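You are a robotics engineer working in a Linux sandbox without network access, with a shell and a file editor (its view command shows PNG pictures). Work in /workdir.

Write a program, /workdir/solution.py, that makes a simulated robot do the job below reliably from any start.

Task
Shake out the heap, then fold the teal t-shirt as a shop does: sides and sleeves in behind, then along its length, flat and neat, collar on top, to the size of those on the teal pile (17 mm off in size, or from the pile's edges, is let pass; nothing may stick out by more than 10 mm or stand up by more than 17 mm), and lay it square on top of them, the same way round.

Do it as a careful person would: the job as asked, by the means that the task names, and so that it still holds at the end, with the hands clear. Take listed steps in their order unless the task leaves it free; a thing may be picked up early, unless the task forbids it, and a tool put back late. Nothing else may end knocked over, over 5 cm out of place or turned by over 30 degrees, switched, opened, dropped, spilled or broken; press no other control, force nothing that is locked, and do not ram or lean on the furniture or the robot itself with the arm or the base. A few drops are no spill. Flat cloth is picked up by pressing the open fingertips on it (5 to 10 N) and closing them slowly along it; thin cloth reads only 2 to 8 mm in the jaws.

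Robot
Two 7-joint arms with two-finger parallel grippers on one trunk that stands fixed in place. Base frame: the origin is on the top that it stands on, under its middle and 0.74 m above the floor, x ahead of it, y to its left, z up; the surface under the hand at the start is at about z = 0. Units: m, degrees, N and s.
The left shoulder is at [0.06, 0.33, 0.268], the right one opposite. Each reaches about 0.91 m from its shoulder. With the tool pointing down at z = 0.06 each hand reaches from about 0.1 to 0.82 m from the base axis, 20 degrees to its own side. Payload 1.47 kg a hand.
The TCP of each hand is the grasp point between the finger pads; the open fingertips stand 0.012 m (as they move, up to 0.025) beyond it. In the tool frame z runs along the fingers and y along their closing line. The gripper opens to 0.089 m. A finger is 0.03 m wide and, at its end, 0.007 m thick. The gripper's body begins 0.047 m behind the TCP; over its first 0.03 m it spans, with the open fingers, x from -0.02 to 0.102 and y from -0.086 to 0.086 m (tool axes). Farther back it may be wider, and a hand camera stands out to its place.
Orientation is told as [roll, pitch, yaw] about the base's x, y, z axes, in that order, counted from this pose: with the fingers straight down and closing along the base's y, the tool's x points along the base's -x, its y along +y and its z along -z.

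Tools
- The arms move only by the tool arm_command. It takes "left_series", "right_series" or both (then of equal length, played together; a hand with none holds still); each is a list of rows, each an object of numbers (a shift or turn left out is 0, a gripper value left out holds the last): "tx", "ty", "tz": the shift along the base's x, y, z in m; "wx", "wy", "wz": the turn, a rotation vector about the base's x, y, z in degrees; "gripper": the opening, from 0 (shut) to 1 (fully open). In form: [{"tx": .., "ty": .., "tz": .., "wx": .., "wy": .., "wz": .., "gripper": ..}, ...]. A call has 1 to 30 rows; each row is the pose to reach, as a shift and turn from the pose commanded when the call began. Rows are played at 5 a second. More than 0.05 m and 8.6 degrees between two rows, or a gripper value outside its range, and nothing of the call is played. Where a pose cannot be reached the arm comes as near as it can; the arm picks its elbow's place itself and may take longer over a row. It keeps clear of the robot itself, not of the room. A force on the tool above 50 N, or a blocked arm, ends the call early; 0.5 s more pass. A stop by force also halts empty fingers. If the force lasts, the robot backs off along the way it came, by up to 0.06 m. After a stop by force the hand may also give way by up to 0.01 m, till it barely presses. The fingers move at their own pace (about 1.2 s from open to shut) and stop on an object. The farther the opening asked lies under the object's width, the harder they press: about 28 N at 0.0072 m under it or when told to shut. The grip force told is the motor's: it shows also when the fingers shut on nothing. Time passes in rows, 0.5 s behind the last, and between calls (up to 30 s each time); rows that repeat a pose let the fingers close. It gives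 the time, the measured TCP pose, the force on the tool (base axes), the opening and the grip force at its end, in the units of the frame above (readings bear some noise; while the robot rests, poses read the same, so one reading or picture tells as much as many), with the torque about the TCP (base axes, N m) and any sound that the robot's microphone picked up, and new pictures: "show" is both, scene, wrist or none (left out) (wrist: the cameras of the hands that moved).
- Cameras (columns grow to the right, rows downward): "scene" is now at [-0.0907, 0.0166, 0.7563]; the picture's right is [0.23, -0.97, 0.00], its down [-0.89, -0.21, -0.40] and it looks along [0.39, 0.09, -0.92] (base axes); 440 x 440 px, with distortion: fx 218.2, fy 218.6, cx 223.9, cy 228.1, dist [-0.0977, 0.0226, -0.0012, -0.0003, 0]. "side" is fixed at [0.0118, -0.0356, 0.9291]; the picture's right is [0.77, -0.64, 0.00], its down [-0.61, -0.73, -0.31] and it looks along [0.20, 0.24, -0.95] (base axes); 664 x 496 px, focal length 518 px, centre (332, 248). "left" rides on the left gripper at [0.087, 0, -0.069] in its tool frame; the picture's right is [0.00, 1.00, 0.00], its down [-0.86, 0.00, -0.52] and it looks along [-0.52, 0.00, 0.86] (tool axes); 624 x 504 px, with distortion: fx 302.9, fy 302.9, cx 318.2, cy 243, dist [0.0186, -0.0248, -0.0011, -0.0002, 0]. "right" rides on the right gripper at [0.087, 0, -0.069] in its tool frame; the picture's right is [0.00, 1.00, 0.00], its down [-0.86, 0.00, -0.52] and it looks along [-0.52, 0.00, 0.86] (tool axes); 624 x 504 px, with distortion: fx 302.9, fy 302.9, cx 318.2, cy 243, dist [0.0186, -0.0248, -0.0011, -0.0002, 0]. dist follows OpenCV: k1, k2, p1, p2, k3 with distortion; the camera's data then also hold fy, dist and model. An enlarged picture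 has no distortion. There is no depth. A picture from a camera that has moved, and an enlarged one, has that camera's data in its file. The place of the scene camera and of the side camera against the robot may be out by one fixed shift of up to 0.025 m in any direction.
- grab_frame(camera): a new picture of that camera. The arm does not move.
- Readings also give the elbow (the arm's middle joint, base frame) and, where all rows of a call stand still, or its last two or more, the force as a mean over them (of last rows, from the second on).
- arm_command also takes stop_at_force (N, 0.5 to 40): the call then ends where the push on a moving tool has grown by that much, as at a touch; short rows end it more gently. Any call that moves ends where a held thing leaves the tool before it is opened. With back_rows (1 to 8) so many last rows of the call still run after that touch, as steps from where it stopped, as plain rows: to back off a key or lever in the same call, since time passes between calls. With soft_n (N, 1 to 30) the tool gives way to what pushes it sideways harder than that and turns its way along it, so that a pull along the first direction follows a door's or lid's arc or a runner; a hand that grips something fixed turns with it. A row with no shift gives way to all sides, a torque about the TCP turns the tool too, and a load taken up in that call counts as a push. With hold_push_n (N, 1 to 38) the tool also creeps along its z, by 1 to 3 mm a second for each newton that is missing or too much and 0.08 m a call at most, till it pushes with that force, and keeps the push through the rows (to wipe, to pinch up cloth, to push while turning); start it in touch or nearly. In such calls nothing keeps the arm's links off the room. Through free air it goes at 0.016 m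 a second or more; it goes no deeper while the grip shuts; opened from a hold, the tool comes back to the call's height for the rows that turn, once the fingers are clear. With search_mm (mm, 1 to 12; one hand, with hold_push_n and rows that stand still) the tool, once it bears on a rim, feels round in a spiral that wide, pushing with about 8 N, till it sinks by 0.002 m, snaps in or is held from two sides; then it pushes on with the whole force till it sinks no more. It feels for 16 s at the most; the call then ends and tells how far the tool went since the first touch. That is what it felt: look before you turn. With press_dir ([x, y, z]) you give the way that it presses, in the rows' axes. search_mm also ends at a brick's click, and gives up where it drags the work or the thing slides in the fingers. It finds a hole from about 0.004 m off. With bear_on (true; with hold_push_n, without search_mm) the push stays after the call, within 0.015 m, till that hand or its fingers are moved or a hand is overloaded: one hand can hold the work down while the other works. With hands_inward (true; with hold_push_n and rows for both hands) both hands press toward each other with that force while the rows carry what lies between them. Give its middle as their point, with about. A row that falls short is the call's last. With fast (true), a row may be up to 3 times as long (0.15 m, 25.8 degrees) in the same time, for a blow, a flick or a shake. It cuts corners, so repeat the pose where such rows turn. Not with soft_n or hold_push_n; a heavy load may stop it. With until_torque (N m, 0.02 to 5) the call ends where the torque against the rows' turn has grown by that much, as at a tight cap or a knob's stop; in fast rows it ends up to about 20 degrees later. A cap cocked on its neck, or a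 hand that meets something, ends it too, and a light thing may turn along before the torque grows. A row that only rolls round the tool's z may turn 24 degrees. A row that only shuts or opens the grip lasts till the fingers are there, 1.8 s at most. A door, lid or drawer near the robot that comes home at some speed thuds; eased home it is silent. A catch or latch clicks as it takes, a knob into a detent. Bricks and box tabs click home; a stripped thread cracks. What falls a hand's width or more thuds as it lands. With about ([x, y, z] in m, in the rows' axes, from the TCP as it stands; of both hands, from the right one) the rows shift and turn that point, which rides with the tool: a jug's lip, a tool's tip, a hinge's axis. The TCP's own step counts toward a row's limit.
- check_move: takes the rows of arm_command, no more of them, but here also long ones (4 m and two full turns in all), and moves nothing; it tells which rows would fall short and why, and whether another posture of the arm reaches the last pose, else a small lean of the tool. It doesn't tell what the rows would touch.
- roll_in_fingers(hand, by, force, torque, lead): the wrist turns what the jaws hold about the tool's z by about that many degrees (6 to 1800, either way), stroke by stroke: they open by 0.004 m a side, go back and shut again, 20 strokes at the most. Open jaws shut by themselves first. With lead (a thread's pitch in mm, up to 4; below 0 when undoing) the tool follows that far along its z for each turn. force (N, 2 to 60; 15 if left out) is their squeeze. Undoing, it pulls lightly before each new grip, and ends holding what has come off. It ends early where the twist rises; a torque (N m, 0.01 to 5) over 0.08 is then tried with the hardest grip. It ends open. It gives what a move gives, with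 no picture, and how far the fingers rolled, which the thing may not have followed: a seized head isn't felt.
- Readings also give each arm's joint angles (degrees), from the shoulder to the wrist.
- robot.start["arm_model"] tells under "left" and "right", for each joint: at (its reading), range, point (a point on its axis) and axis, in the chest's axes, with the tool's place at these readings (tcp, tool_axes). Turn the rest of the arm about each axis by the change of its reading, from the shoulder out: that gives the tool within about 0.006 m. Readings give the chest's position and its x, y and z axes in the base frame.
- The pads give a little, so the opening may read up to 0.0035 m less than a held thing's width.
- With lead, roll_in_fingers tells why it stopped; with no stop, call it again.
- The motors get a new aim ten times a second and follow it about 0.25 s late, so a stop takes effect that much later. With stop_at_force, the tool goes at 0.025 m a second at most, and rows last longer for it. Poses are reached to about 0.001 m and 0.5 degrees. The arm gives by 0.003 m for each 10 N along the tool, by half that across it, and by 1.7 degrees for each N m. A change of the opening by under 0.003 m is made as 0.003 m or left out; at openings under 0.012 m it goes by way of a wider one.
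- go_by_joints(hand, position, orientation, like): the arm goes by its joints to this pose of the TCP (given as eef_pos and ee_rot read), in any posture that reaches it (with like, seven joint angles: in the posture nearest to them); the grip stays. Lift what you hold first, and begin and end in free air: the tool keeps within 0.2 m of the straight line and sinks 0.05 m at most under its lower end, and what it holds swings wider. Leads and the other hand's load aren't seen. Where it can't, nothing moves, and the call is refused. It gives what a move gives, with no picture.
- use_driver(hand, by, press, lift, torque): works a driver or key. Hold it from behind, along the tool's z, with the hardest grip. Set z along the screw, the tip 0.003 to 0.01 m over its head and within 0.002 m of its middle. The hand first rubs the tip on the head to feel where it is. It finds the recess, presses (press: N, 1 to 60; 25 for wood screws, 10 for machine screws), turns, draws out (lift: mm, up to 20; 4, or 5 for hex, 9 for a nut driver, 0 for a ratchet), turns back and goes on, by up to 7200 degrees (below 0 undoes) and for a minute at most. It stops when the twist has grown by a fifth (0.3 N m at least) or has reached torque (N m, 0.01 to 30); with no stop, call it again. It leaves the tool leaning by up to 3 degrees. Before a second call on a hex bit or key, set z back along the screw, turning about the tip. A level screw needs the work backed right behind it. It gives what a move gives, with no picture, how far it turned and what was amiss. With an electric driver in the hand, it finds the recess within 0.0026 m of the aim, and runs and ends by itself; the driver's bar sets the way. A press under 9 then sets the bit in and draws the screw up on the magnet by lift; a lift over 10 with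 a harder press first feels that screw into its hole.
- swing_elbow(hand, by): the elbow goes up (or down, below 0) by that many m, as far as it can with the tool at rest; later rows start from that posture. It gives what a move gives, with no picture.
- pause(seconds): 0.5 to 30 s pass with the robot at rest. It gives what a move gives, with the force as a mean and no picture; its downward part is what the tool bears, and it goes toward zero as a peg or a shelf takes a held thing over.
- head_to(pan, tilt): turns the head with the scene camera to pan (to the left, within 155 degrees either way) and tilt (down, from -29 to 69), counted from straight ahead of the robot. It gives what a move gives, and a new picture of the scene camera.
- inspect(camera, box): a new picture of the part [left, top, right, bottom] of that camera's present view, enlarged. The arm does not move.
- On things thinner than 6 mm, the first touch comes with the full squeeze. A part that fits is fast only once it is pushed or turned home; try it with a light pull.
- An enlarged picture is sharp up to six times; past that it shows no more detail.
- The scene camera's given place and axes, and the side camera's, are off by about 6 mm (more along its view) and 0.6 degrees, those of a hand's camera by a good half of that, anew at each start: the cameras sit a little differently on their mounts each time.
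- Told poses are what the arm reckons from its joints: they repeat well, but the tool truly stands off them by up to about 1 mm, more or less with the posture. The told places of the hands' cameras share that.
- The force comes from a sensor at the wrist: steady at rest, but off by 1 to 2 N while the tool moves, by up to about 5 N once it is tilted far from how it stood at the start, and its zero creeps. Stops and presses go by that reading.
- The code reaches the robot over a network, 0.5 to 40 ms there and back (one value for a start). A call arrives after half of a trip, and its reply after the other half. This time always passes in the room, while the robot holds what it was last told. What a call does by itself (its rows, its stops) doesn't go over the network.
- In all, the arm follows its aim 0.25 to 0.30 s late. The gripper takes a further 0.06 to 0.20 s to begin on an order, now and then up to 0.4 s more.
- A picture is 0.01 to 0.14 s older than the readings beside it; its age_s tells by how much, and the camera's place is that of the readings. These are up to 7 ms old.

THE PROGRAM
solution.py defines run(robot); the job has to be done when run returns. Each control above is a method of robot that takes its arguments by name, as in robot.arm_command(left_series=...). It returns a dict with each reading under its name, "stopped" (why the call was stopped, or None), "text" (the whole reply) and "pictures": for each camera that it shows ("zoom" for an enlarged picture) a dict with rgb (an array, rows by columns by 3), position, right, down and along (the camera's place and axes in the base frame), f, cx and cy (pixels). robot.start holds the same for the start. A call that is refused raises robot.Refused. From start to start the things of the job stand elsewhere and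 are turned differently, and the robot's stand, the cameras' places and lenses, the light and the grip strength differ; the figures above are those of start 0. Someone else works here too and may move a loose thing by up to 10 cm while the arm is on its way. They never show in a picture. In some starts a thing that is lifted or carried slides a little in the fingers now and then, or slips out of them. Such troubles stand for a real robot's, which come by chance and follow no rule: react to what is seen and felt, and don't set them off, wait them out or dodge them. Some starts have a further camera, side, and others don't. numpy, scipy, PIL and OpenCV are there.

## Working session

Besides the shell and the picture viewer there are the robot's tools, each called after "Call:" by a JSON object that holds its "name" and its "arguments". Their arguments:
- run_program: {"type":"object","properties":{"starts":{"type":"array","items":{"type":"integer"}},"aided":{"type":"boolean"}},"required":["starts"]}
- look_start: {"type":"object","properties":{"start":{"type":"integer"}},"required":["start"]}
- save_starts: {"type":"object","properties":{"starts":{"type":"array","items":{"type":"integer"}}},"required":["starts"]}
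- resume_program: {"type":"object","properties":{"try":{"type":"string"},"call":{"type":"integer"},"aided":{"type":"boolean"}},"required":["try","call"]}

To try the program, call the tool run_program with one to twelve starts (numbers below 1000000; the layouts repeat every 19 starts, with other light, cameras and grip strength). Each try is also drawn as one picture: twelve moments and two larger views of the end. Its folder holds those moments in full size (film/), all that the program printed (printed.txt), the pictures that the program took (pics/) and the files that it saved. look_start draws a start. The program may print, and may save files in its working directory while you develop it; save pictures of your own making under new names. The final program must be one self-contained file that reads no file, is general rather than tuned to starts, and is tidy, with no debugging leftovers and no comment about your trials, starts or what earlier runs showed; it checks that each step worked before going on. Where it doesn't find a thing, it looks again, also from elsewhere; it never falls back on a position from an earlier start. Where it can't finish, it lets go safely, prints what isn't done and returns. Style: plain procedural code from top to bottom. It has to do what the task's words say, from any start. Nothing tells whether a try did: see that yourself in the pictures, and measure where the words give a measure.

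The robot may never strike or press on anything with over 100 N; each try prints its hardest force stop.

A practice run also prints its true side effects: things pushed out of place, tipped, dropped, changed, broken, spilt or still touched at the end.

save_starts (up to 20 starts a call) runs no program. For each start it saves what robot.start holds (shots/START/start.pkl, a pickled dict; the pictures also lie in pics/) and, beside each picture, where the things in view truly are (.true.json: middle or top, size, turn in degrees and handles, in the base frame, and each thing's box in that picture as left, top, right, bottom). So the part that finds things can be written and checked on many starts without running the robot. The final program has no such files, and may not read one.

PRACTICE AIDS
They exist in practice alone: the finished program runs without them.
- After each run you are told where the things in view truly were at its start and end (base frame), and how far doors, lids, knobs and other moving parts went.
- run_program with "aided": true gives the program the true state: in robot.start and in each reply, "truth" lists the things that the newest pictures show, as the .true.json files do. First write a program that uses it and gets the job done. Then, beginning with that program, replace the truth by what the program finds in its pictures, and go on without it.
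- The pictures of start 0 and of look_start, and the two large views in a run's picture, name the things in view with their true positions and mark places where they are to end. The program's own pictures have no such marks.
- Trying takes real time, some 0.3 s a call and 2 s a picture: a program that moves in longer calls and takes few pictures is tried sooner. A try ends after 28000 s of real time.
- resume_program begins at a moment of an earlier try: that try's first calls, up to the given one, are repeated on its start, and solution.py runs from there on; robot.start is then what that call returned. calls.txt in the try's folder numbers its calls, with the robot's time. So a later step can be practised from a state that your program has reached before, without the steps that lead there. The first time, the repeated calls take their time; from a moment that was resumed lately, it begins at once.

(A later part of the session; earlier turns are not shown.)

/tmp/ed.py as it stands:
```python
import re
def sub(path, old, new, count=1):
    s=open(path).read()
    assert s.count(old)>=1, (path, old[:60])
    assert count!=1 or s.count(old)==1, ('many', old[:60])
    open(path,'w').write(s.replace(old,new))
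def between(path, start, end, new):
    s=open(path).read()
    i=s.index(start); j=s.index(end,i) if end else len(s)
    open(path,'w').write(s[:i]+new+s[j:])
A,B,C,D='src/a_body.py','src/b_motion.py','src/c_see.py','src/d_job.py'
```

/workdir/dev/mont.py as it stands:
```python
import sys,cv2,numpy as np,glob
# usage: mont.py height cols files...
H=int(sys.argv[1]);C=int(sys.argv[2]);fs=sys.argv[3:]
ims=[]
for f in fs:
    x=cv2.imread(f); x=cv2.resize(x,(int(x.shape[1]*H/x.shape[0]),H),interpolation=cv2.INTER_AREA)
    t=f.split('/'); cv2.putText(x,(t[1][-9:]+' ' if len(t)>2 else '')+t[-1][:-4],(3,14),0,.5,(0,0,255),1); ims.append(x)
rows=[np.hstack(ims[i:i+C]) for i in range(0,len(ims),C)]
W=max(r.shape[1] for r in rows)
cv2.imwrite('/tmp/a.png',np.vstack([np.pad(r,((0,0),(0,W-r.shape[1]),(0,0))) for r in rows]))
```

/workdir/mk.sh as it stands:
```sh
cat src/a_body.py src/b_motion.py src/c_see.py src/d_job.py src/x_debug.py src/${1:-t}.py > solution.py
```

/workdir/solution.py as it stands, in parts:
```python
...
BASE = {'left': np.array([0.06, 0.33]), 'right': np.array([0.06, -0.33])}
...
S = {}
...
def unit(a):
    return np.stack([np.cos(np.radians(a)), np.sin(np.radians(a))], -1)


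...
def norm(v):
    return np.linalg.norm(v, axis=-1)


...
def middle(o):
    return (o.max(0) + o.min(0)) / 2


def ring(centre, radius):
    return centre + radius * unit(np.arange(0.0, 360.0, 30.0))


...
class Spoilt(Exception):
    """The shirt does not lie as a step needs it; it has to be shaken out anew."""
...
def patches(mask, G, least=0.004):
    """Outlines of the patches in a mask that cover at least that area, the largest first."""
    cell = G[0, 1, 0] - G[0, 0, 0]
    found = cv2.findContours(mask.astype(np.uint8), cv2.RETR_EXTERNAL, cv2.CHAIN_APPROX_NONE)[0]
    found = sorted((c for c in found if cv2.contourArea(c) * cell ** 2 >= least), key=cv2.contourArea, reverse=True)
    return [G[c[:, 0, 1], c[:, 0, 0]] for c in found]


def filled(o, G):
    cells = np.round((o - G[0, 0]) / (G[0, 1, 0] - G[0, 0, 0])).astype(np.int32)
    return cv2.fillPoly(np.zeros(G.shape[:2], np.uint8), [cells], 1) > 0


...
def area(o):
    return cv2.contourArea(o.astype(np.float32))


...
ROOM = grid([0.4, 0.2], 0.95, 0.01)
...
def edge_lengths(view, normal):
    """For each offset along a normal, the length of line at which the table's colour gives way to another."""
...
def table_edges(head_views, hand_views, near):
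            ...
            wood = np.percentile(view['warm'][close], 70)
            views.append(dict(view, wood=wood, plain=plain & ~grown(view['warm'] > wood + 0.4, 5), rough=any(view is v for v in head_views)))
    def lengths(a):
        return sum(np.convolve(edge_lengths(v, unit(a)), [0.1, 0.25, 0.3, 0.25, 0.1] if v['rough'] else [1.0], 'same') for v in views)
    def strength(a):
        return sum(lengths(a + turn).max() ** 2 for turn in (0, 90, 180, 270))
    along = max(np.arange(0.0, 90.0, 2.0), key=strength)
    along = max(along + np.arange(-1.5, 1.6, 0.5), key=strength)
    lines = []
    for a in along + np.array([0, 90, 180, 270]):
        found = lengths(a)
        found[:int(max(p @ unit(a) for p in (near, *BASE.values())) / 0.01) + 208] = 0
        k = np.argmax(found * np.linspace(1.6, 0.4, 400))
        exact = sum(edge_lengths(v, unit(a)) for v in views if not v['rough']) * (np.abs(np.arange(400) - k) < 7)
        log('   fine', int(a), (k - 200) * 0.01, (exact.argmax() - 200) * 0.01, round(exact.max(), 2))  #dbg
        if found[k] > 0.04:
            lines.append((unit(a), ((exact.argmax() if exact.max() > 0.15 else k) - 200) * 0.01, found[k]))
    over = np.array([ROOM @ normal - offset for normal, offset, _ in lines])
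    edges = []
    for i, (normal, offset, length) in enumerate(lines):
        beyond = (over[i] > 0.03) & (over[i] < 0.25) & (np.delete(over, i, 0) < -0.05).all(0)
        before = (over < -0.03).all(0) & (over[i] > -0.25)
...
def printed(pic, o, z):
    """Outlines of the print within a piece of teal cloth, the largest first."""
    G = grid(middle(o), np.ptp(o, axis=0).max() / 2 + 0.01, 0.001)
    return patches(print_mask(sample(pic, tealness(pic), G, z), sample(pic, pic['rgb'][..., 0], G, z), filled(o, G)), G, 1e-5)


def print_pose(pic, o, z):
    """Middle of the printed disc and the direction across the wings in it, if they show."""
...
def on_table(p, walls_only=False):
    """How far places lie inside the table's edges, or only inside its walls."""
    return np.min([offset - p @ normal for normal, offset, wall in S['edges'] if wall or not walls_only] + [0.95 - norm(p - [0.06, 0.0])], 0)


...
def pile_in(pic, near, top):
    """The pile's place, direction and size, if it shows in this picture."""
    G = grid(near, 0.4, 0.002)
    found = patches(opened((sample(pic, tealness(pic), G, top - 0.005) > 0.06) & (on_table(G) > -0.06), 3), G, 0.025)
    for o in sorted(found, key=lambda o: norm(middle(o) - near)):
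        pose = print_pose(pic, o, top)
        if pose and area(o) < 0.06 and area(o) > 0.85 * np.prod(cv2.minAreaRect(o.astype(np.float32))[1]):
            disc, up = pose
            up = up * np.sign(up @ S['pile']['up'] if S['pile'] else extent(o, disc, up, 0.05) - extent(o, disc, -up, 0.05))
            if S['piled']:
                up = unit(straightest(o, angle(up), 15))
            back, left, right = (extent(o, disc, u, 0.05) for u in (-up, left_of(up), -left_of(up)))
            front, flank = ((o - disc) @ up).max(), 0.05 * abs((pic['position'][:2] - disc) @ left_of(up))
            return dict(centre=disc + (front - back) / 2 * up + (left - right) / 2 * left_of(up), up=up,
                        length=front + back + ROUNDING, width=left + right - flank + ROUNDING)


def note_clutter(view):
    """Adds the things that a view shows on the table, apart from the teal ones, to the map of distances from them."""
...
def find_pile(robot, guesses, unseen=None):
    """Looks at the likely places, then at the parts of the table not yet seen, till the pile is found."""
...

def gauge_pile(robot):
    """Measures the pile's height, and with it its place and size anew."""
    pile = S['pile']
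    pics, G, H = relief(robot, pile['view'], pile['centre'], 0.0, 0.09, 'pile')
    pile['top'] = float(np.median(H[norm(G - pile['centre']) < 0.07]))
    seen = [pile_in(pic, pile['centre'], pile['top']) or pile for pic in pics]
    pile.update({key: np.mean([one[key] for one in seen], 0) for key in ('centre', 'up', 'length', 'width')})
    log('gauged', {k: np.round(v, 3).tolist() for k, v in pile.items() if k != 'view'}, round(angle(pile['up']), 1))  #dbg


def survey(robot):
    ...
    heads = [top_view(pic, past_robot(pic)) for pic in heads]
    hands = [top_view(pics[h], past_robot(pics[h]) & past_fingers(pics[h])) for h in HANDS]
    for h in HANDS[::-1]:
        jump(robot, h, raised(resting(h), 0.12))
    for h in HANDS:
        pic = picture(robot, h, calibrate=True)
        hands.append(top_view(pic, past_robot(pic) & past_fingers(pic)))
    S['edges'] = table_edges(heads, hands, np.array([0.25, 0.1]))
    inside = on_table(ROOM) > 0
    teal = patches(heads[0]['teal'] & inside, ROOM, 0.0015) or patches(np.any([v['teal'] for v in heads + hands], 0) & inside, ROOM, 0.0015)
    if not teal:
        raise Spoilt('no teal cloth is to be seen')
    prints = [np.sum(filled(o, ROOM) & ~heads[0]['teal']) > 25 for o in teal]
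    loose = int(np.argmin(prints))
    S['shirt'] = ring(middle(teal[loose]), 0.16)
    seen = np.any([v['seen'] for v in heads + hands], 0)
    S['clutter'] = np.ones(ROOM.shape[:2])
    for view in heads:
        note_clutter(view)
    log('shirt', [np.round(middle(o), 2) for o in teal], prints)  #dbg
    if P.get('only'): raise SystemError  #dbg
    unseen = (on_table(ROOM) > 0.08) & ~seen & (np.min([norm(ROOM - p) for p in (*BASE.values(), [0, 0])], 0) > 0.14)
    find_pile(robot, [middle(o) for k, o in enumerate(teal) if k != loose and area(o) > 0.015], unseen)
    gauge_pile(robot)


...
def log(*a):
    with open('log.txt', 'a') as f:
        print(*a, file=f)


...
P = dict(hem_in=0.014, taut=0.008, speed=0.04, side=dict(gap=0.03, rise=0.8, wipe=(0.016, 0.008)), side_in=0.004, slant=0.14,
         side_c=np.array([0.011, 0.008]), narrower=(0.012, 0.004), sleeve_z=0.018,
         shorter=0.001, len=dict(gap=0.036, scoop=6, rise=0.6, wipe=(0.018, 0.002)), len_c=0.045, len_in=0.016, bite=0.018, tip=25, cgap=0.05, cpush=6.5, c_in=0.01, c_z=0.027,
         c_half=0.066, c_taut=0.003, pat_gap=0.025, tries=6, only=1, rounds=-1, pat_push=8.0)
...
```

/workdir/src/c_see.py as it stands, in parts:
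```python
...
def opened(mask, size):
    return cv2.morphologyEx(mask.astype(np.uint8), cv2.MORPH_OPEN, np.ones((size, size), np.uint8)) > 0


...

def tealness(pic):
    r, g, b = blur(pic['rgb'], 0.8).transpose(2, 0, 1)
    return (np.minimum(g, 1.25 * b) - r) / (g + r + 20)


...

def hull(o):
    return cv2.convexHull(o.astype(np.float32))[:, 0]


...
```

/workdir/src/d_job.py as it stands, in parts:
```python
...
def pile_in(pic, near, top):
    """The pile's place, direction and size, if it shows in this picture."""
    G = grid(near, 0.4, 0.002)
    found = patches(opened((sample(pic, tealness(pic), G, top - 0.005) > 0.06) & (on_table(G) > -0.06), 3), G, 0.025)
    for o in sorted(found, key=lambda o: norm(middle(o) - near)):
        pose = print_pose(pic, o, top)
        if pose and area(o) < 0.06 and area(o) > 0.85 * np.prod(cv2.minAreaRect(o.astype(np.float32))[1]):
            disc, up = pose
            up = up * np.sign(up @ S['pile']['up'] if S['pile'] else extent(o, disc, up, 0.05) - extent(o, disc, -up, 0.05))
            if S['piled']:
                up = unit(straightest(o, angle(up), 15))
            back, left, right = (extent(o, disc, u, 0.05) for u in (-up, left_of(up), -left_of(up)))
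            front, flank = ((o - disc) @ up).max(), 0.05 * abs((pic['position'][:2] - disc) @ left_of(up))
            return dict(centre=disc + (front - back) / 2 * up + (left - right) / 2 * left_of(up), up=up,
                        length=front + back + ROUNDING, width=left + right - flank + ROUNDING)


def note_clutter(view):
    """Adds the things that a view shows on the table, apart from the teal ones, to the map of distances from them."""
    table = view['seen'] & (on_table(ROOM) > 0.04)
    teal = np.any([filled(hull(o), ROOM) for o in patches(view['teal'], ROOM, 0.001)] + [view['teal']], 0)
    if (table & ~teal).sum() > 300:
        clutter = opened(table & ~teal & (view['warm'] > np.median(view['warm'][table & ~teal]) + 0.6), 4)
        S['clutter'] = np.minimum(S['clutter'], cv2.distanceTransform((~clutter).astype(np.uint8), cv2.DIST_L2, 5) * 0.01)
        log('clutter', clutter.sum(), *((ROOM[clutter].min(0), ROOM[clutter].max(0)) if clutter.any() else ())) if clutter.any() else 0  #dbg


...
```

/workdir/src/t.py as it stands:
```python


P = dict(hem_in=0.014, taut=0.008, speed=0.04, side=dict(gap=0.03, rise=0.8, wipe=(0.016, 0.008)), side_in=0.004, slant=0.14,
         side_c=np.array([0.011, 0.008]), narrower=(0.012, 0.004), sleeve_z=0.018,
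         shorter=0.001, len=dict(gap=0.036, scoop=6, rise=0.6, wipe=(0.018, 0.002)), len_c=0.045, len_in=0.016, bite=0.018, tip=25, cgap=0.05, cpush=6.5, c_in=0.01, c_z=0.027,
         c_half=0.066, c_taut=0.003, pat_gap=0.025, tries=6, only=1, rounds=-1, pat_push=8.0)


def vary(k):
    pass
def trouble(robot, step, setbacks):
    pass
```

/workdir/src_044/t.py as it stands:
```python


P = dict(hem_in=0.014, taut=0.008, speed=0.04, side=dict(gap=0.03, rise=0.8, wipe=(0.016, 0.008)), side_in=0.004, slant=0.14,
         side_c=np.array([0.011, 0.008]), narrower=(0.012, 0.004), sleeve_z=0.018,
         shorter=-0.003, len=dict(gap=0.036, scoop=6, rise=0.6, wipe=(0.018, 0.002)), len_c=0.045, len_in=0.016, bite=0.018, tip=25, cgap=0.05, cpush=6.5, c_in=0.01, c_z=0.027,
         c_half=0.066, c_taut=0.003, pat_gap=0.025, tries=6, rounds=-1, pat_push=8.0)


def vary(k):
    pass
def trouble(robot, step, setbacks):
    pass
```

Call:
{"name": "run_program", "arguments": {"starts": [132,135,116,137,141,134,127,129,139,97,115,118], "aided": true}}

```text
start 132: the program ran to its end; ended at 11 s after 6 calls; force stops 0; side effects: none; picture: runs/045_start132/film.png
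truly, at the start (base frame, m): teal t-shirt middle [0.169, 0.057, 0.032], its own corners (two of the hem, then the upper outer ends) [[0.165, 0.136, 0.001], [0.174, 0.064, 0.001], [0.071, 0.008, 0.001], [0.246, 0.112, 0.001]], the middle of its top edge [0.147, -0.027, 0.005], 20% lying open; folded teal t-shirt middle [0.119, 0.527, 0.031], turned -118.0 degrees; folded teal t-shirt middle [0.128, 0.53, 0.01], turned -121.0 degrees
truly, at the end (base frame, m): teal t-shirt middle [0.169, 0.057, 0.032], its own corners (two of the hem, then the upper outer ends) [[0.165, 0.136, 0.001], [0.174, 0.064, 0.001], [0.071, 0.008, 0.001], [0.246, 0.112, 0.001]], the middle of its top edge [0.147, -0.027, 0.005], 20% lying open; folded teal t-shirt middle [0.119, 0.527, 0.031], turned -118.0 degrees; folded teal t-shirt middle [0.128, 0.53, 0.01], turned -121.0 degrees; duster middle [0.281, 0.764, 0.018], its own corners [[0.375, 0.816, 0.005], [0.372, 0.729, 0.01], [0.19, 0.757, 0.001], [0.243, 0.85, 0.001]], 25% lying open

start 135: the program ran to its end; ended at 11 s after 6 calls; force stops 0; side effects: none; picture: runs/045_start135/film.png
truly, at the start (base frame, m): teal t-shirt middle [0.476, 0.292, 0.032], its own corners (two of the hem, then the upper outer ends) [[0.424, 0.232, 0.001], [0.468, 0.29, 0.001], [0.581, 0.257, 0.001], [0.383, 0.307, 0.001]], the middle of its top edge [0.551, 0.335, 0.005], 20% lying open; folded teal t-shirt middle [0.222, -0.096, 0.031], turned 59.0 degrees; folded teal t-shirt middle [0.206, -0.097, 0.01], turned 57.0 degrees
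truly, at the end (base frame, m): teal t-shirt middle [0.476, 0.292, 0.032], its own corners (two of the hem, then the upper outer ends) [[0.424, 0.232, 0.001], [0.468, 0.29, 0.001], [0.581, 0.257, 0.001], [0.383, 0.307, 0.001]], the middle of its top edge [0.551, 0.335, 0.005], 20% lying open

start 116: the program ran to its end; ended at 11 s after 6 calls; force stops 0; side effects: none; picture: runs/045_start116/film.png
truly, at the start (base frame, m): teal t-shirt middle [0.476, 0.292, 0.032], its own corners (two of the hem, then the upper outer ends) [[0.424, 0.232, 0.001], [0.468, 0.29, 0.001], [0.581, 0.257, 0.001], [0.383, 0.307, 0.001]], the middle of its top edge [0.551, 0.335, 0.005], 20% lying open; folded teal t-shirt middle [0.222, -0.096, 0.031], turned 59.0 degrees; folded teal t-shirt middle [0.206, -0.097, 0.01], turned 57.0 degrees
truly, at the end (base frame, m): teal t-shirt middle [0.476, 0.292, 0.032], its own corners (two of the hem, then the upper outer ends) [[0.424, 0.232, 0.001], [0.468, 0.29, 0.001], [0.581, 0.257, 0.001], [0.383, 0.307, 0.001]], the middle of its top edge [0.551, 0.335, 0.005], 20% lying open

start 137: the program ran to its end; ended at 11 s after 6 calls; force stops 0; side effects: none; picture: runs/045_start137/film.png
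truly, at the start (base frame, m): teal t-shirt middle [0.476, 0.292, 0.032], its own corners (two of the hem, then the upper outer ends) [[0.424, 0.232, 0.001], [0.468, 0.29, 0.001], [0.581, 0.257, 0.001], [0.383, 0.307, 0.001]], the middle of its top edge [0.551, 0.335, 0.005], 20% lying open; folded teal t-shirt middle [0.273, -0.025, 0.031], turned 55.0 degrees; folded teal t-shirt middle [0.257, -0.026, 0.01], turned 52.0 degrees
truly, at the end (base frame, m): teal t-shirt middle [0.476, 0.292, 0.032], its own corners (two of the hem, then the upper outer ends) [[0.424, 0.232, 0.001], [0.468, 0.29, 0.001], [0.581, 0.257, 0.001], [0.383, 0.307, 0.001]], the middle of its top edge [0.551, 0.335, 0.005], 20% lying open

start 141: the program ran to its end; ended at 11 s after 6 calls; force stops 0; side effects: none; picture: runs/045_start141/film.png
truly, at the start (base frame, m): teal t-shirt middle [0.485, 0.274, 0.032], its own corners (two of the hem, then the upper outer ends) [[0.538, 0.333, 0.001], [0.493, 0.276, 0.001], [0.381, 0.309, 0.001], [0.578, 0.259, 0.001]], the middle of its top edge [0.41, 0.231, 0.005], 20% lying open; folded teal t-shirt middle [0.258, -0.039, 0.031], turned 30.0 degrees; folded teal t-shirt middle [0.251, -0.032, 0.01], turned 27.0 degrees
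truly, at the end (base frame, m): teal t-shirt middle [0.485, 0.274, 0.032], its own corners (two of the hem, then the upper outer ends) [[0.538, 0.333, 0.001], [0.493, 0.276, 0.001], [0.381, 0.309, 0.001], [0.578, 0.259, 0.001]], the middle of its top edge [0.41, 0.231, 0.005], 20% lying open

start 134: the program ran to its end; ended at 10 s after 6 calls; force stops 0; side effects: none; picture: runs/045_start134/film.png
truly, at the start (base frame, m): teal t-shirt middle [0.485, 0.274, 0.032], its own corners (two of the hem, then the upper outer ends) [[0.538, 0.333, 0.001], [0.493, 0.276, 0.001], [0.381, 0.309, 0.001], [0.578, 0.259, 0.001]], the middle of its top edge [0.41, 0.231, 0.005], 20% lying open; folded teal t-shirt middle [0.264, -0.012, 0.031], turned 64.0 degrees; folded teal t-shirt middle [0.25, -0.012, 0.01], turned 61.0 degrees
truly, at the end (base frame, m): teal t-shirt middle [0.485, 0.274, 0.032], its own corners (two of the hem, then the upper outer ends) [[0.538, 0.333, 0.001], [0.493, 0.276, 0.001], [0.381, 0.309, 0.001], [0.578, 0.259, 0.001]], the middle of its top edge [0.41, 0.231, 0.005], 20% lying open

start 127: the program ran to its end; ended at 11 s after 6 calls; force stops 0; side effects: none; picture: runs/045_start127/film.png
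truly, at the start (base frame, m): teal t-shirt middle [0.151, 0.063, 0.032], its own corners (two of the hem, then the upper outer ends) [[0.155, -0.016, 0.001], [0.146, 0.056, 0.001], [0.249, 0.112, 0.001], [0.074, 0.008, 0.001]], the middle of its top edge [0.173, 0.147, 0.005], 20% lying open
truly, at the end (base frame, m): teal t-shirt middle [0.151, 0.063, 0.032], its own corners (two of the hem, then the upper outer ends) [[0.155, -0.016, 0.001], [0.146, 0.056, 0.001], [0.249, 0.112, 0.001], [0.074, 0.008, 0.001]], the middle of its top edge [0.173, 0.147, 0.005], 20% lying open; folded teal t-shirt middle [0.101, 0.552, 0.031], turned -75.0 degrees; duster middle [0.281, 0.764, 0.018], its own corners [[0.375, 0.816, 0.005], [0.372, 0.729, 0.01], [0.19, 0.757, 0.001], [0.243, 0.85, 0.001]], 25% lying open; folded teal t-shirt middle [0.111, 0.564, 0.01], turned -78.0 degrees

start 129: the program ran to its end; ended at 11 s after 6 calls; force stops 0; side effects: none; picture: runs/045_start129/film.png
truly, at the start (base frame, m): teal t-shirt middle [0.169, 0.057, 0.032], its own corners (two of the hem, then the upper outer ends) [[0.165, 0.136, 0.001], [0.174, 0.064, 0.001], [0.071, 0.008, 0.001], [0.246, 0.112, 0.001]], the middle of its top edge [0.147, -0.027, 0.005], 20% lying open; folded teal t-shirt middle [0.132, 0.504, 0.031], turned -84.0 degrees; folded teal t-shirt middle [0.144, 0.512, 0.01], turned -87.0 degrees
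truly, at the end (base frame, m): teal t-shirt middle [0.169, 0.057, 0.032], its own corners (two of the hem, then the upper outer ends) [[0.165, 0.136, 0.001], [0.174, 0.064, 0.001], [0.071, 0.008, 0.001], [0.246, 0.112, 0.001]], the middle of its top edge [0.147, -0.027, 0.005], 20% lying open; folded teal t-shirt middle [0.132, 0.504, 0.031], turned -84.0 degrees; folded teal t-shirt middle [0.144, 0.512, 0.01], turned -87.0 degrees; duster middle [0.281, 0.764, 0.018], its own corners [[0.374, 0.816, 0.005], [0.371, 0.729, 0.01], [0.189, 0.758, 0.001], [0.242, 0.85, 0.001]], 25% lying open

start 139: the program ran to its end; ended at 11 s after 6 calls; force stops 0; side effects: none; picture: runs/045_start139/film.png
truly, at the start (base frame, m): teal t-shirt middle [0.169, 0.057, 0.032], its own corners (two of the hem, then the upper outer ends) [[0.165, 0.136, 0.001], [0.174, 0.064, 0.001], [0.071, 0.008, 0.001], [0.246, 0.112, 0.001]], the middle of its top edge [0.147, -0.027, 0.005], 20% lying open
truly, at the end (base frame, m): teal t-shirt middle [0.169, 0.057, 0.032], its own corners (two of the hem, then the upper outer ends) [[0.165, 0.136, 0.001], [0.174, 0.064, 0.001], [0.071, 0.008, 0.001], [0.246, 0.112, 0.001]], the middle of its top edge [0.147, -0.027, 0.005], 20% lying open; folded teal t-shirt middle [0.096, 0.555, 0.031], turned -98.0 degrees; duster middle [0.281, 0.764, 0.018], its own corners [[0.374, 0.816, 0.005], [0.371, 0.729, 0.01], [0.189, 0.758, 0.001], [0.242, 0.85, 0.001]], 25% lying open; folded teal t-shirt middle [0.106, 0.552, 0.01], turned -101.0 degrees

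start 97: the program ran to its end; ended at 10 s after 6 calls; force stops 0; side effects: none; picture: runs/045_start97/film.png
truly, at the start (base frame, m): teal t-shirt middle [0.476, 0.292, 0.032], its own corners (two of the hem, then the upper outer ends) [[0.424, 0.232, 0.001], [0.468, 0.29, 0.001], [0.581, 0.257, 0.001], [0.383, 0.307, 0.001]], the middle of its top edge [0.551, 0.335, 0.005], 20% lying open; folded teal t-shirt middle [0.222, -0.096, 0.031], turned 59.0 degrees; folded teal t-shirt middle [0.206, -0.097, 0.01], turned 57.0 degrees
truly, at the end (base frame, m): teal t-shirt middle [0.476, 0.292, 0.032], its own corners (two of the hem, then the upper outer ends) [[0.424, 0.232, 0.001], [0.468, 0.29, 0.001], [0.581, 0.257, 0.001], [0.383, 0.307, 0.001]], the middle of its top edge [0.551, 0.335, 0.005], 20% lying open

start 115: the program ran to its end; ended at 11 s after 6 calls; force stops 0; side effects: none; picture: runs/045_start115/film.png
truly, at the start (base frame, m): teal t-shirt middle [0.485, 0.274, 0.032], its own corners (two of the hem, then the upper outer ends) [[0.538, 0.333, 0.001], [0.493, 0.276, 0.001], [0.381, 0.309, 0.001], [0.578, 0.259, 0.001]], the middle of its top edge [0.41, 0.231, 0.005], 20% lying open; folded teal t-shirt middle [0.264, -0.012, 0.031], turned 64.0 degrees; folded teal t-shirt middle [0.25, -0.012, 0.01], turned 61.0 degrees
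truly, at the end (base frame, m): teal t-shirt middle [0.485, 0.274, 0.032], its own corners (two of the hem, then the upper outer ends) [[0.538, 0.333, 0.001], [0.493, 0.276, 0.001], [0.381, 0.309, 0.001], [0.578, 0.259, 0.001]], the middle of its top edge [0.41, 0.231, 0.005], 20% lying open

start 118: the program ran to its end; ended at 10 s after 6 calls; force stops 0; side effects: none; picture: runs/045_start118/film.png
truly, at the start (base frame, m): teal t-shirt middle [0.476, 0.292, 0.032], its own corners (two of the hem, then the upper outer ends) [[0.424, 0.232, 0.001], [0.468, 0.29, 0.001], [0.581, 0.257, 0.001], [0.383, 0.307, 0.001]], the middle of its top edge [0.551, 0.335, 0.005], 20% lying open; folded teal t-shirt middle [0.273, -0.025, 0.031], turned 55.0 degrees; folded teal t-shirt middle [0.257, -0.026, 0.01], turned 52.0 degrees
truly, at the end (base frame, m): teal t-shirt middle [0.476, 0.292, 0.032], its own corners (two of the hem, then the upper outer ends) [[0.424, 0.232, 0.001], [0.468, 0.29, 0.001], [0.581, 0.257, 0.001], [0.383, 0.307, 0.001]], the middle of its top edge [0.551, 0.335, 0.005], 20% lying open
```

```bash
cd /workdir; for d in runs/045_*; do echo ${d#*start} $(grep -hE '^ *(edge|fine)' $d/log.txt | tr -s ' ' | sed -E 's/([0-9]\.[0-9][0-9])[0-9]+/\1/g' | tr '\n' '|'); done; python3 dev/mont.py 300 4 runs/045_start135/pics/*left.png runs/045_start135/pics/*right.png runs/045_start132/pics/*left.png runs/045_start132/pics/*right.png
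```

```text
115 fine 46 1.06 1.06 0.25| fine 136 0.41 0.41 0.23| fine 226 0.36 0.4 0.02| fine 316 0.41 0.41 0.59| edge 46 1.06 0.27 0.39| edge 136 0.41 0.3 0.49| edge -133 0.36 0.13 0.21| edge -43 0.41 -0.1 1.56|
116 fine 48 1.0 1.06 0.18| fine 138 0.44 0.39 0.23| fine 228 0.35 0.36 0.02| fine 318 0.4 0.4 0.29| edge 48 1.06 0.25 0.24| edge 138 0.39 0.26 0.26| edge -131 0.35 0.01 0.25| edge -41 0.4 -0.21 1.0|
118 fine 45 1.07 1.07 0.52| fine 135 0.42 0.42 0.33| fine 225 0.36 0.39 0.01| fine 315 0.37 0.37 0.52| edge 45 1.07 0.35 0.72| edge 135 0.42 0.25 0.5| edge -135 0.36 0.16 0.11| edge -45 0.37 0.02 1.15|
127 fine 0 0.73 0.72 1.06| fine 90 0.42 0.48 0.04| fine 180 0.07 0.08 0.13| fine 270 0.47 0.47 0.53| edge 0 0.72 0.27 1.98| edge 90 0.42 0.03 0.09| edge 180 0.07 0.04 0.94| edge -90 0.47 0.35 0.74|
129 fine 0 0.72 0.73 0.75| fine 90 0.95 0.89 0.0| fine 180 0.11 0.09 0.14| fine 270 0.47 0.47 0.66| edge 0 0.73 0.27 1.35| edge 90 0.95 0.37 0.04| edge 180 0.11 -0.08 1.06| edge -90 0.47 0.29 1.09|
132 fine 0 0.73 0.73 0.85| fine 90 0.72 0.67 0.01| fine 180 0.08 0.09 0.13| fine 270 0.42 0.47 0.53| edge 0 0.73 0.29 1.74| edge -179 0.08 -0.06 1.26| edge -89 0.47 0.32 0.58|
134 fine 45 1.07 1.07 0.61| fine 135 0.42 0.42 0.33| fine 225 0.33 0.35 0.02| fine 315 0.4 0.4 0.7| edge 45 1.07 0.19 0.84| edge 135 0.42 0.27 0.78| edge -135 0.33 0.04 0.25| edge -45 0.4 -0.12 1.16|
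135 fine 47 1.06 1.06 0.29| fine 137 0.44 0.4 0.22| fine 227 0.35 0.4 0.01| fine 317 0.41 0.41 0.58| edge 47 1.06 0.32 0.51| edge 137 0.4 0.27 0.45| edge -132 0.35 0.02 0.25| edge -42 0.41 -0.01 1.33|
137 fine 45 1.07 1.07 0.49| fine 135 0.44 0.42 0.33| fine 225 0.35 0.4 0.03| fine 315 0.4 0.4 0.84| edge 45 1.07 0.17 0.68| edge 135 0.42 0.25 0.58| edge -135 0.35 0.03 0.2| edge -45 0.4 -0.15 1.17|
139 fine 0 0.72 0.72 1.23| fine 90 0.93 0.93 0.03| fine 180 0.09 0.08 0.15| fine 270 0.48 0.48 0.61| edge 0 0.72 0.19 3.02| edge 90 0.93 0.29 0.16| edge -179 0.09 -0.13 1.36| edge -89 0.48 0.23 1.09|
141 fine 46 1.06 1.06 0.37| fine 136 0.41 0.41 0.24| fine 226 0.35 0.41 0.02| fine 316 0.41 0.41 0.77| edge 46 1.06 0.34 0.5| edge 136 0.41 0.26 0.69| edge -134 0.35 0.04 0.24| edge -44 0.41 -0.08 1.41|
97 fine 46 1.06 1.06 0.45| fine 136 0.41 0.41 0.23| fine 226 0.33 0.39 0.03| fine 316 0.41 0.41 0.8| edge 46 1.06 0.28 0.5| edge 136 0.41 0.22 0.5| edge -134 0.33 0.26 0.36| edge -44 0.41 -0.21 1.38|
```

View /tmp/a.png

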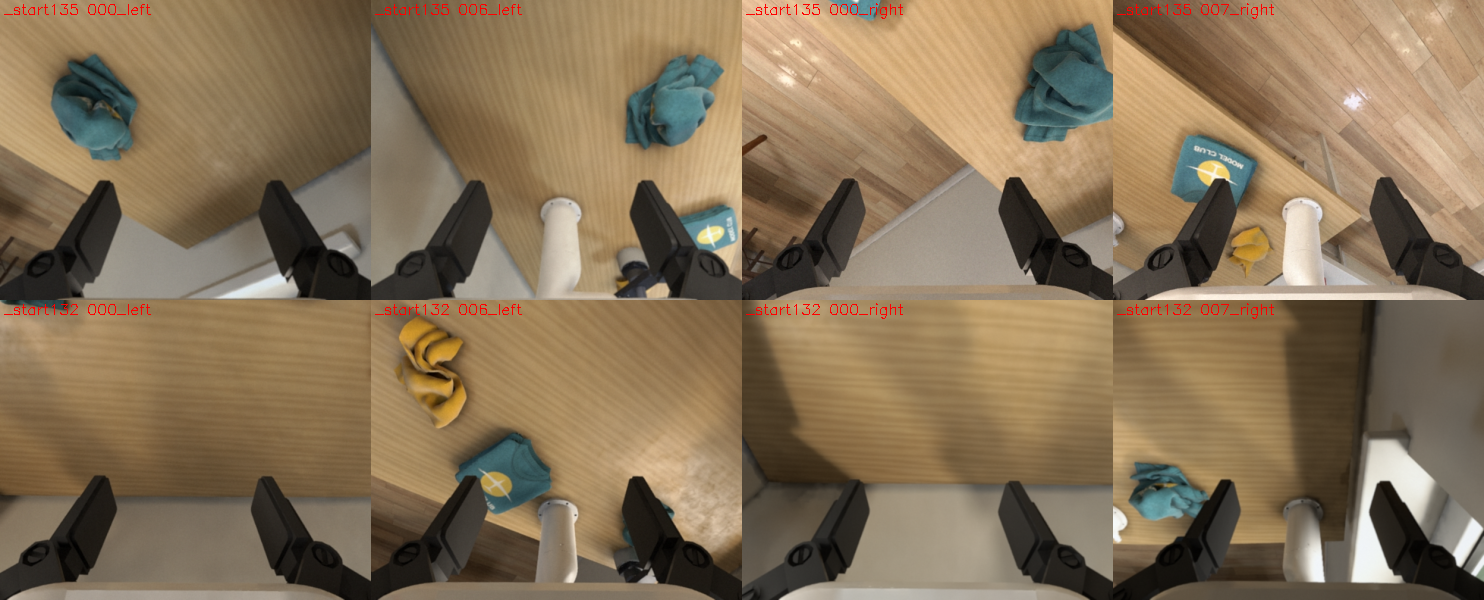

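```bash
cd /workdir; python3 - <<'E'
exec(open('/tmp/ed.py').read())
between(C,"    def lengths(a):","    lines = []","""    def lengths(a, rough=True):
        return np.zeros(400) + sum(np.convolve(edge_lengths(v, unit(a)), [0.1, 0.25, 0.3, 0.25, 0.1] if v['rough'] else [1.0], 'same')
                                   for v in views if rough or not v['rough'])
    def strength(a, rough=True):
        return sum(lengths(a + turn, rough).max() ** 2 for turn in (0, 90, 180, 270))
    along = max(np.arange(0.0, 90.0, 2.0), key=strength)
    along = max(along + np.arange(-4.0, 4.1, 0.5), key=lambda a: strength(a, False) + 0.1 * strength(a))
""")
sub(C,"exact = sum(edge_lengths(v, unit(a)) for v in views if not v['rough']) *","exact = lengths(a, False) *")
between(D,"    inside = on_table(ROOM) > 0\n","    gauge_pile(robot)\n","""    inside = on_table(ROOM) > 0
    anywhere = patches(np.any([v['teal'] for v in heads + hands], 0) & inside, ROOM, 0.0015)
    teal = patches(heads[0]['teal'] & inside, ROOM, 0.0015) or anywhere
    if not teal:
        raise Spoilt('no teal cloth is to be seen')
    loose = middle(min(teal, key=lambda o: np.sum(filled(o, ROOM) & ~heads[0]['teal']) > 25))
    S['shirt'], S['clutter'] = ring(loose, 0.16), np.ones(ROOM.shape[:2])
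    for view in heads + hands[2:]:
        note_clutter(view)
    log('shirt', np.round(loose, 2), [(np.round(middle(o), 2), round(area(o), 3)) for o in anywhere])  #dbg
    if P.get('only'): raise SystemError  #dbg
    seen = np.any([v['seen'] for v in heads + hands], 0)
    unseen = (on_table(ROOM) > 0.08) & ~seen & (np.min([norm(ROOM - p) for p in (*BASE.values(), [0, 0])], 0) > 0.14)
    find_pile(robot, [middle(o) for o in anywhere if norm(middle(o) - loose) > 0.15 and area(o) > 0.012], unseen)
""")
E
sh mk.sh; cat > dev/e16.py <<'E'
import pickle,sys,json,glob,os,numpy as np,cv2
g={}; exec(open('/workdir/solution.py').read(),g)
def load(p):
    d=json.load(open(p[:-4]+'.json')); d={k:(np.array(v) if isinstance(v,list) else v) for k,v in d.items()}
    d['rgb']=cv2.imread(p)[...,::-1]; return d
for run in sorted(glob.glob(f'runs/{sys.argv[1]}_*')):
    k=run.split('start')[1]; out=[]
    g['log']=lambda *a: out.append(' '.join(map(str,a[1:]))) if a[0].strip() in('edge','shirt','clutter') else 0
    st=pickle.load(open(f'shots/{k}/start.pkl','rb')); pics=[load(p) for p in sorted(glob.glob(run+'/pics/00[1-7]_*.png'))]
    class R:
        start=st; Refused=KeyError
        def head_to(s,**k): return dict(g['S']['last'],pictures=dict(scene=pics.pop(0)))
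        def go_by_joints(s,hand,position,orientation,like): return dict(g['S']['last'],**{hand+'_eef_pos':position,hand+'_ee_rot':orientation,hand+'_joint angles':like,'stopped':None,'text':''})
        def grab_frame(s,camera): return dict(pictures={camera:pics.pop(0)})
    try: g['work'](R())
    except SystemError: pass
    print(k,' | '.join(out),[w for n,o,w in g['S']['edges']])
E
ls shots | tr '\n' ' '; ls runs/045_start97/pics
```

```text
0 1 10 100 101 102 103 104 105 106 11 12 13 14 15 16 17 18 19 2 20 21 24 3 35 38 39 4 41 42 43 45 46 48 5 51 52 57 6 60 62 63 64 67 68 7 70 72 75 77 78 79 8 81 82 85 87 9 92 93 94 95 96 97 98 99 000_left.json
000_left.png
000_right.json
000_right.png
000_scene.json
000_scene.png
000_side.json
000_side.png
001_scene.json
001_scene.png
002_scene.json
002_scene.png
006_left.json
006_left.png
007_right.json
007_right.png
```

Call:
{"name": "save_starts", "arguments": {"starts": [132,135,116,137,141,134,127,129,139,97,115,118]}}

```text
shots/132: start.pkl, pics/000_scene.true.json, pics/000_right.true.json, pics/000_left.true.json, pics/000_side.true.json
shots/135: start.pkl, pics/000_scene.true.json, pics/000_right.true.json, pics/000_left.true.json, pics/000_side.true.json
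shots/116: start.pkl, pics/000_scene.true.json, pics/000_right.true.json, pics/000_left.true.json, pics/000_side.true.json
shots/137: start.pkl, pics/000_scene.true.json, pics/000_right.true.json, pics/000_left.true.json, pics/000_side.true.json
shots/141: start.pkl, pics/000_scene.true.json, pics/000_right.true.json, pics/000_left.true.json, pics/000_side.true.json
shots/134: start.pkl, pics/000_scene.true.json, pics/000_right.true.json, pics/000_left.true.json, pics/000_side.true.json
shots/127: start.pkl, pics/000_scene.true.json, pics/000_right.true.json, pics/000_left.true.json, pics/000_side.true.json
shots/129: start.pkl, pics/000_scene.true.json, pics/000_right.true.json, pics/000_left.true.json, pics/000_side.true.json
shots/139: start.pkl, pics/000_scene.true.json, pics/000_right.true.json, pics/000_left.true.json, pics/000_side.true.json
shots/97: start.pkl, pics/000_scene.true.json, pics/000_right.true.json, pics/000_left.true.json, pics/000_side.true.json
shots/115: start.pkl, pics/000_scene.true.json, pics/000_right.true.json, pics/000_left.true.json, pics/000_side.true.json
shots/118: start.pkl, pics/000_scene.true.json, pics/000_right.true.json, pics/000_left.true.json, pics/000_side.true.json
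```

```bash
cd /workdir; python3 dev/e16.py 045 2>&1 | sed 's/array//g' | cut -c1-420
```

```text
115 46 1.06 0.27 0.39 | 136 0.41 0.3 0.49 | -133 0.36 0.13 0.21 | -43 0.41 -0.1 1.56 | 32 [-0.14 -0.16] [-0.09 -0.11] | [0.5  0.27] [(([ 0.27, -0.02]), 0.056), (([0.5 , 0.26]), 0.044)] ['end', 'back', False, False]
116 45 1.07 0.23 0.35 | 135 0.42 0.27 0.47 | -135 0.35 0.01 0.28 | -45 0.4 -0.23 0.79 | 16 [-0.06 -0.15] [-0.03 -0.12] | 175 [-0.52 -0.35] [-0.01 -0.06] | 40 [-0.15 -0.16] [-0.09 -0.1 ] | [0.45 0.3 ] [(([ 0.22, -0.11]), 0.055), (([0.48, 0.32]), 0.045)] ['end', 'back', False]
118 45 1.07 0.35 0.72 | 135 0.42 0.25 0.5 | -135 0.36 0.16 0.11 | -45 0.37 0.02 1.15 | 20 [-0.12 -0.15] [-0.09 -0.11] | [0.48 0.32] [(([ 0.28, -0.04]), 0.058), (([0.48, 0.32]), 0.045)] ['end', 'back', False, False]
127 0 0.72 0.27 1.98 | 90 0.42 0.03 0.09 | 180 0.07 0.04 0.93 | -90 0.47 0.35 0.74 | 16 [0.34 0.81] [0.37 0.84] | [0.18 0.05] [(([0.14, 0.09]), 0.048), (([0.09, 0.56]), 0.037)] ['back', False, 'end']
129 0 0.73 0.27 1.34 | 90 0.95 0.37 0.04 | -179 0.11 -0.07 1.04 | -89 0.47 0.27 1.1 | [0.16 0.06] [(([0.12, 0.51]), 0.039), (([0.16, 0.09]), 0.038)] ['back', 'end', False, 'end']
132 0 0.73 0.29 1.74 | -179 0.08 -0.06 1.26 | -89 0.47 0.32 0.58 | 16 [0.34 0.81] [0.37 0.84] | [0.18 0.1 ] [(([0.17, 0.09]), 0.041), (([0.09, 0.53]), 0.031), (([0.2 , 0.64]), 0.002)] ['back', False, 'end']
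134 45 1.07 0.19 0.84 | 135 0.42 0.27 0.79 | -135 0.33 0.03 0.25 | -45 0.4 -0.12 1.17 | 16 [-0.03 -0.14] [ 5.55111512e-16 -1.10000000e-01] | 97 [-0.49 -0.33] [-0.11 -0.06] | 37 [-0.14 -0.16] [-0.08 -0.11] | [0.5  0.28] [(([ 0.28, -0.03]), 0.059), (([0.5 , 0.26]), 0.049)] ['end', 'back', False]
135 45 1.07 0.32 0.77 | 135 0.42 0.28 0.55 | -135 0.35 0.13 0.25 | -45 0.4 -0.02 1.05 | 16 [-0.05 -0.14] [-0.02 -0.11] | 33 [-0.14 -0.16] [-0.09 -0.11] | [0.48 0.32] [(([ 0.22, -0.11]), 0.052), (([0.48, 0.31]), 0.041)] ['end', 'back', False, False]
137 45 1.07 0.17 0.68 | 135 0.42 0.25 0.58 | -135 0.35 0.03 0.21 | -45 0.4 -0.15 1.17 | 125 [-0.52 -0.33] [-0.02 -0.06] | 31 [-0.13 -0.16] [-0.08 -0.11] | [0.49 0.33] [(([ 0.28, -0.04]), 0.056), (([0.49, 0.31]), 0.045)] ['end', 'back', False]
139 0 0.72 0.19 3.02 | 90 0.93 0.29 0.16 | -179 0.09 -0.13 1.36 | -89 0.47 0.21 1.09 | [0.17 0.04] [(([0.15, 0.08]), 0.04), (([0.09, 0.56]), 0.039)] ['back', False, False, 'end']
141 45 1.07 0.34 0.6 | 135 0.42 0.26 0.66 | -135 0.35 0.11 0.25 | -45 0.4 -0.08 1.25 | 20 [-0.14 -0.12] [-0.11 -0.08] | 145 [-0.5  -0.38] [-0.11 -0.07] | [0.5  0.27] [(([ 0.26, -0.06]), 0.059), (([0.49, 0.25]), 0.052)] ['end', 'back', False]
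97 45 1.07 0.27 0.52 | 135 0.42 0.22 0.65 | -135 0.34 0.23 0.35 | -45 0.4 -0.2 1.3 | 24 [-0.14 -0.1 ] [-0.11 -0.05] | 23 [-0.13 -0.15] [-0.09 -0.11] | [0.49 0.3 ] [(([ 0.23, -0.11]), 0.054), (([0.49, 0.32]), 0.046)] ['end', 'back', False, False]
```

```bash
cd /workdir; sed -i 's/ only=1,//' src/t.py; sed -i "/P.get('only')/d" src/d_job.py; sh mk.sh; (python3 dev/fake.py 0 -1 | grep -E '!!|calls|Trace|Error|^push|astray' & python3 dev/fake.py 1 1 | grep -E '!!|calls|Trace|Error|^push|astray'; wait)
```

```text
astray 0.0 [0. 0.] 0
astray 0.0 [0. 0.] 0
 calls 103 cpu 10.291179021000001
astray 0.0 [0. 0.] 0
push left room 0.014 risk 0.0456  [0.445 0.217] -45 fingers [-0.084  0.057] [-45.   8.] 161.1
!! Halt the pile is nowhere to be seen 
!! Halt the pile is nowhere to be seen 
!! Halt the pile is nowhere to be seen 
!! Halt the pile is nowhere to be seen 
!! Halt the pile is nowhere to be seen 
!! Halt the pile is nowhere to be seen 
 calls 161 cpu 20.168889894
```

```bash
cd /workdir; grep -A12 '^push' /tmp/fk0/log.txt | cut -c1-200 | head -30; python3 dev/mont.py 250 4 $(ls /tmp/fk0/*search.png | head -8)
```

```text
push left room 0.014 risk 0.0456  [0.445 0.217] -45 fingers [-0.084  0.057] [-45.   8.] 161.1
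      elbow left 174.0 [0.1   0.114] [0.16  0.153] [ -4. -38.  26.]
      elbow left 177.0 [0.    0.011] [0.194 0.197] [ 29. -33.   0.]
      elbow left 179.8 [0.094 0.111 0.128] [0.186 0.202 0.2  ] [  2. -41. -22.]
      elbow left 182.8 [0.    0.013 0.027] [0.153 0.143 0.134] [-27. -38.   0.]
      elbow right 195.8 [0.042 0.04  0.037] [0.022 0.019 0.018] [ 17. -25. -18.]
      elbow right 198.8 [0.    0.002 0.003] [0.051 0.06  0.057] [ -3. -24.   0.]
!! Halt the pile is nowhere to be seen 
== fetch_pile 209.7
packet 0.246 0.187 fill 0.943 -179.5
      elbow left 221.8 [0.094 0.111 0.127] [0.191 0.212 0.209] [ -3. -39. -23.]
      elbow left 224.8 [0.    0.012 0.025] [0.145 0.135 0.127] [-33. -36.   0.]
!! Halt the pile is nowhere to be seen 
```

View /tmp/a.png

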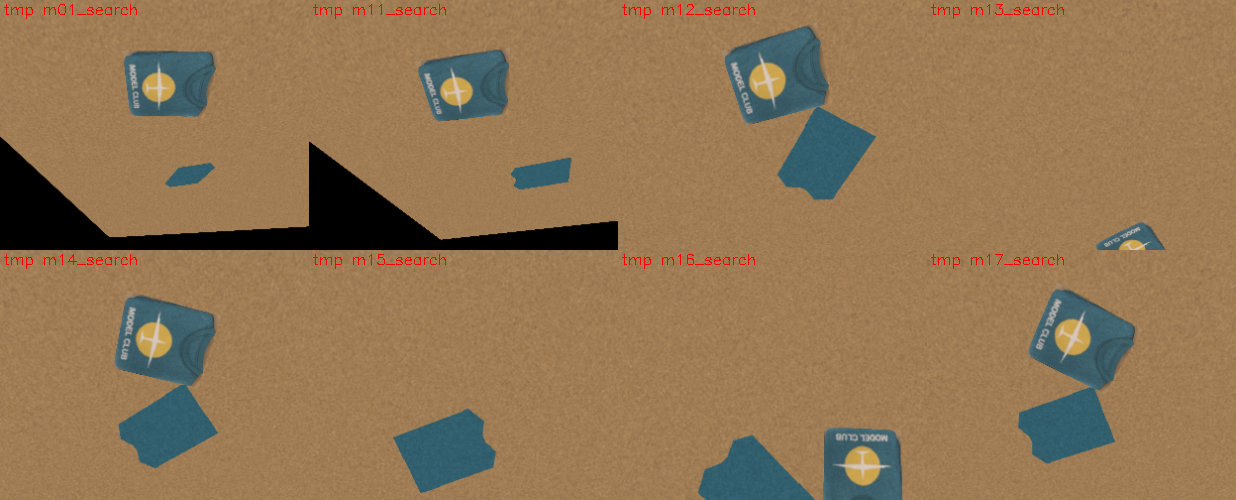

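```bash
cd /workdir; python3 - <<'E'
exec(open('/tmp/ed.py').read())
sub(D,"""    for o in sorted(found, key=lambda o: norm(middle(o) - near)):
""","""    parted = [part for o in found if area(o) > 0.06 for part in patches(opened(filled(o, G), 19), G, 0.025)]
    for o in sorted(found + parted, key=lambda o: norm(middle(o) - near)):
""")
E
sh mk.sh; python3 dev/fake.py 0 -1 | grep -E '!!|calls|Trace|Error|^push|astray|^pile|^gauged' | cut -c1-150
```

```text
pile {'centre': [0.121, 0.519], 'up': [0.988, -0.155], 'length': 0.228, 'width': 0.176} -8.9
gauged {'centre': [0.12, 0.517], 'up': [0.988, -0.155], 'length': 0.23, 'width': 0.178, 'top': 0.036} -8.9
astray 0.0 [0. 0.] 0
pile {'centre': [0.12, 0.517], 'up': [0.988, -0.156], 'length': 0.23, 'width': 0.178} -9.0
push left room 0.014 risk 0.0456  [0.445 0.217] -45 fingers [-0.084  0.057] [-45.   8.] 161.1
!! Halt the pile is nowhere to be seen 
!! Halt the pile is nowhere to be seen 
!! Halt the pile is nowhere to be seen 
!! Halt the pile is nowhere to be seen 
!! Halt the pile is nowhere to be seen 
!! Halt the pile is nowhere to be seen 
 calls 161 cpu 20.034376073
```

```bash
cd /workdir; cp solution.py /tmp/sol_keep.py; python3 - <<'E'
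s=open('solution.py').read()
s=s.replace("        pose = print_pose(pic, o, top)\n","        pose = print_pose(pic, o, top); log('DBG', round(area(o),4), pose is not None, round(area(o)/np.prod(cv2.minAreaRect(o.astype(np.float32))[1]),3), [round(area(m),4) for m in printed(pic,o,top)[:2]])\n")
open('solution.py','w').write(s)
E
python3 dev/fake.py 0 -1 | grep -E '!!|DBG|^push' | head -20| cut -c1-150; sh mk.sh
```

```text
DBG 0.0362 True 0.927 [0.0061, 0.0009]
DBG 0.0369 True 0.926 [0.0062, 0.001]
DBG 0.037 True 0.927 [0.0062, 0.001]
DBG 0.037 True 0.927 [0.0062, 0.0009]
push left room 0.014 risk 0.0456  [0.445 0.217] -45 fingers [-0.084  0.057] [-45.   8.] 161.1
DBG 0.0762 True 0.596 [0.0062, 0.001]
DBG 0.0751 True 0.59 [0.0062, 0.001]
DBG 0.0761 True 0.598 [0.0063, 0.001]
DBG 0.075 True 0.592 [0.0063, 0.001]
DBG 0.039 False 0.942 [0.0002, 0.0002]
DBG 0.0761 True 0.597 [0.0063, 0.001]
DBG 0.0751 True 0.594 [0.0063, 0.001]
!! Halt the pile is nowhere to be seen 
DBG 0.0682 True 0.63 [0.0062, 0.001]
DBG 0.0671 True 0.622 [0.0062, 0.001]
DBG 0.0386 False 0.937 [0.0001]
DBG 0.0762 True 0.6 [0.0063, 0.001]
DBG 0.075 True 0.594 [0.0063, 0.001]
DBG 0.0389 False 0.94 [0.0002]
DBG 0.0762 True 0.597 [0.0062, 0.001]
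```

```bash
cd /workdir; python3 - <<'E'
exec(open('/tmp/ed.py').read())
sub(D,"""    parted = [part for o in found if area(o) > 0.06 for part in patches(opened(filled(o, G), 19), G, 0.025)]
    for o in sorted(found + parted, key=lambda o: norm(middle(o) - near)):
""","""    found = [piece for o in found for piece in (pieces(o, G) if area(o) > 0.06 else [o])]
    for o in sorted(found, key=lambda o: norm(middle(o) - near)):
""")
sub(D,"cv2.distanceTransform((~clutter).astype(np.uint8), cv2.DIST_L2, 5) * 0.01","cells_from(clutter) * 0.01")
sub(C,"def tealness(pic):",'''def cells_from(mask):
    return cv2.distanceTransform((~mask).astype(np.uint8), cv2.DIST_L2, 5)


def tealness(pic):''')
sub(C,"def hull(o):",'''def pieces(o, G):
    """The parts of an outline that hang together by narrow necks only."""
    inside = filled(o, G)
    return [patches(inside & (cells_from(filled(core, G)) < 21), G)[0] for core in patches(cells_from(~inside) > 16, G)]


def hull(o):''')
E
sh mk.sh; python3 dev/fake.py 0 -1 | grep -E '!!|calls|Trace|Error|^push|astray|^pile|^gauged' | cut -c1-150
```

```text
pile {'centre': [0.121, 0.519], 'up': [0.988, -0.155], 'length': 0.228, 'width': 0.176} -8.9
gauged {'centre': [0.12, 0.517], 'up': [0.988, -0.155], 'length': 0.23, 'width': 0.178, 'top': 0.036} -8.9
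astray 0.0 [0. 0.] 0
pile {'centre': [0.12, 0.517], 'up': [0.988, -0.156], 'length': 0.23, 'width': 0.178} -9.0
push left room 0.014 risk 0.0456  [0.445 0.217] -45 fingers [-0.084  0.057] [-45.   8.] 161.1
pile {'centre': [0.445, 0.217], 'up': [0.69, -0.724], 'length': 0.231, 'width': 0.186} -46.4
gauged {'centre': [0.445, 0.216], 'up': [0.689, -0.725], 'length': 0.231, 'width': 0.186, 'top': 0.036} -46.4
astray 0.447 [ 0.325 -0.301] -37
push left room 0.013 risk 0.0126 via [0.475 0.246] -61 fingers [-0.028 -0.093] [90. 11.] 253.4
pile {'centre': [0.474, 0.247], 'up': [0.434, -0.901], 'length': 0.215, 'width': 0.174} -64.3
astray 0.453 [ 0.355 -0.27 ] -55
push left room 0.023 risk 0.0028  [0.12  0.517] -9 fingers [0.116 0.   ] [-180.   15.] 270.9
pile {'centre': [0.124, 0.526], 'up': [0.98, -0.198], 'length': 0.214, 'width': 0.166} -11.4
astray 0.01 [0.004 0.008] -2
 calls 135 cpu 18.681345559
```

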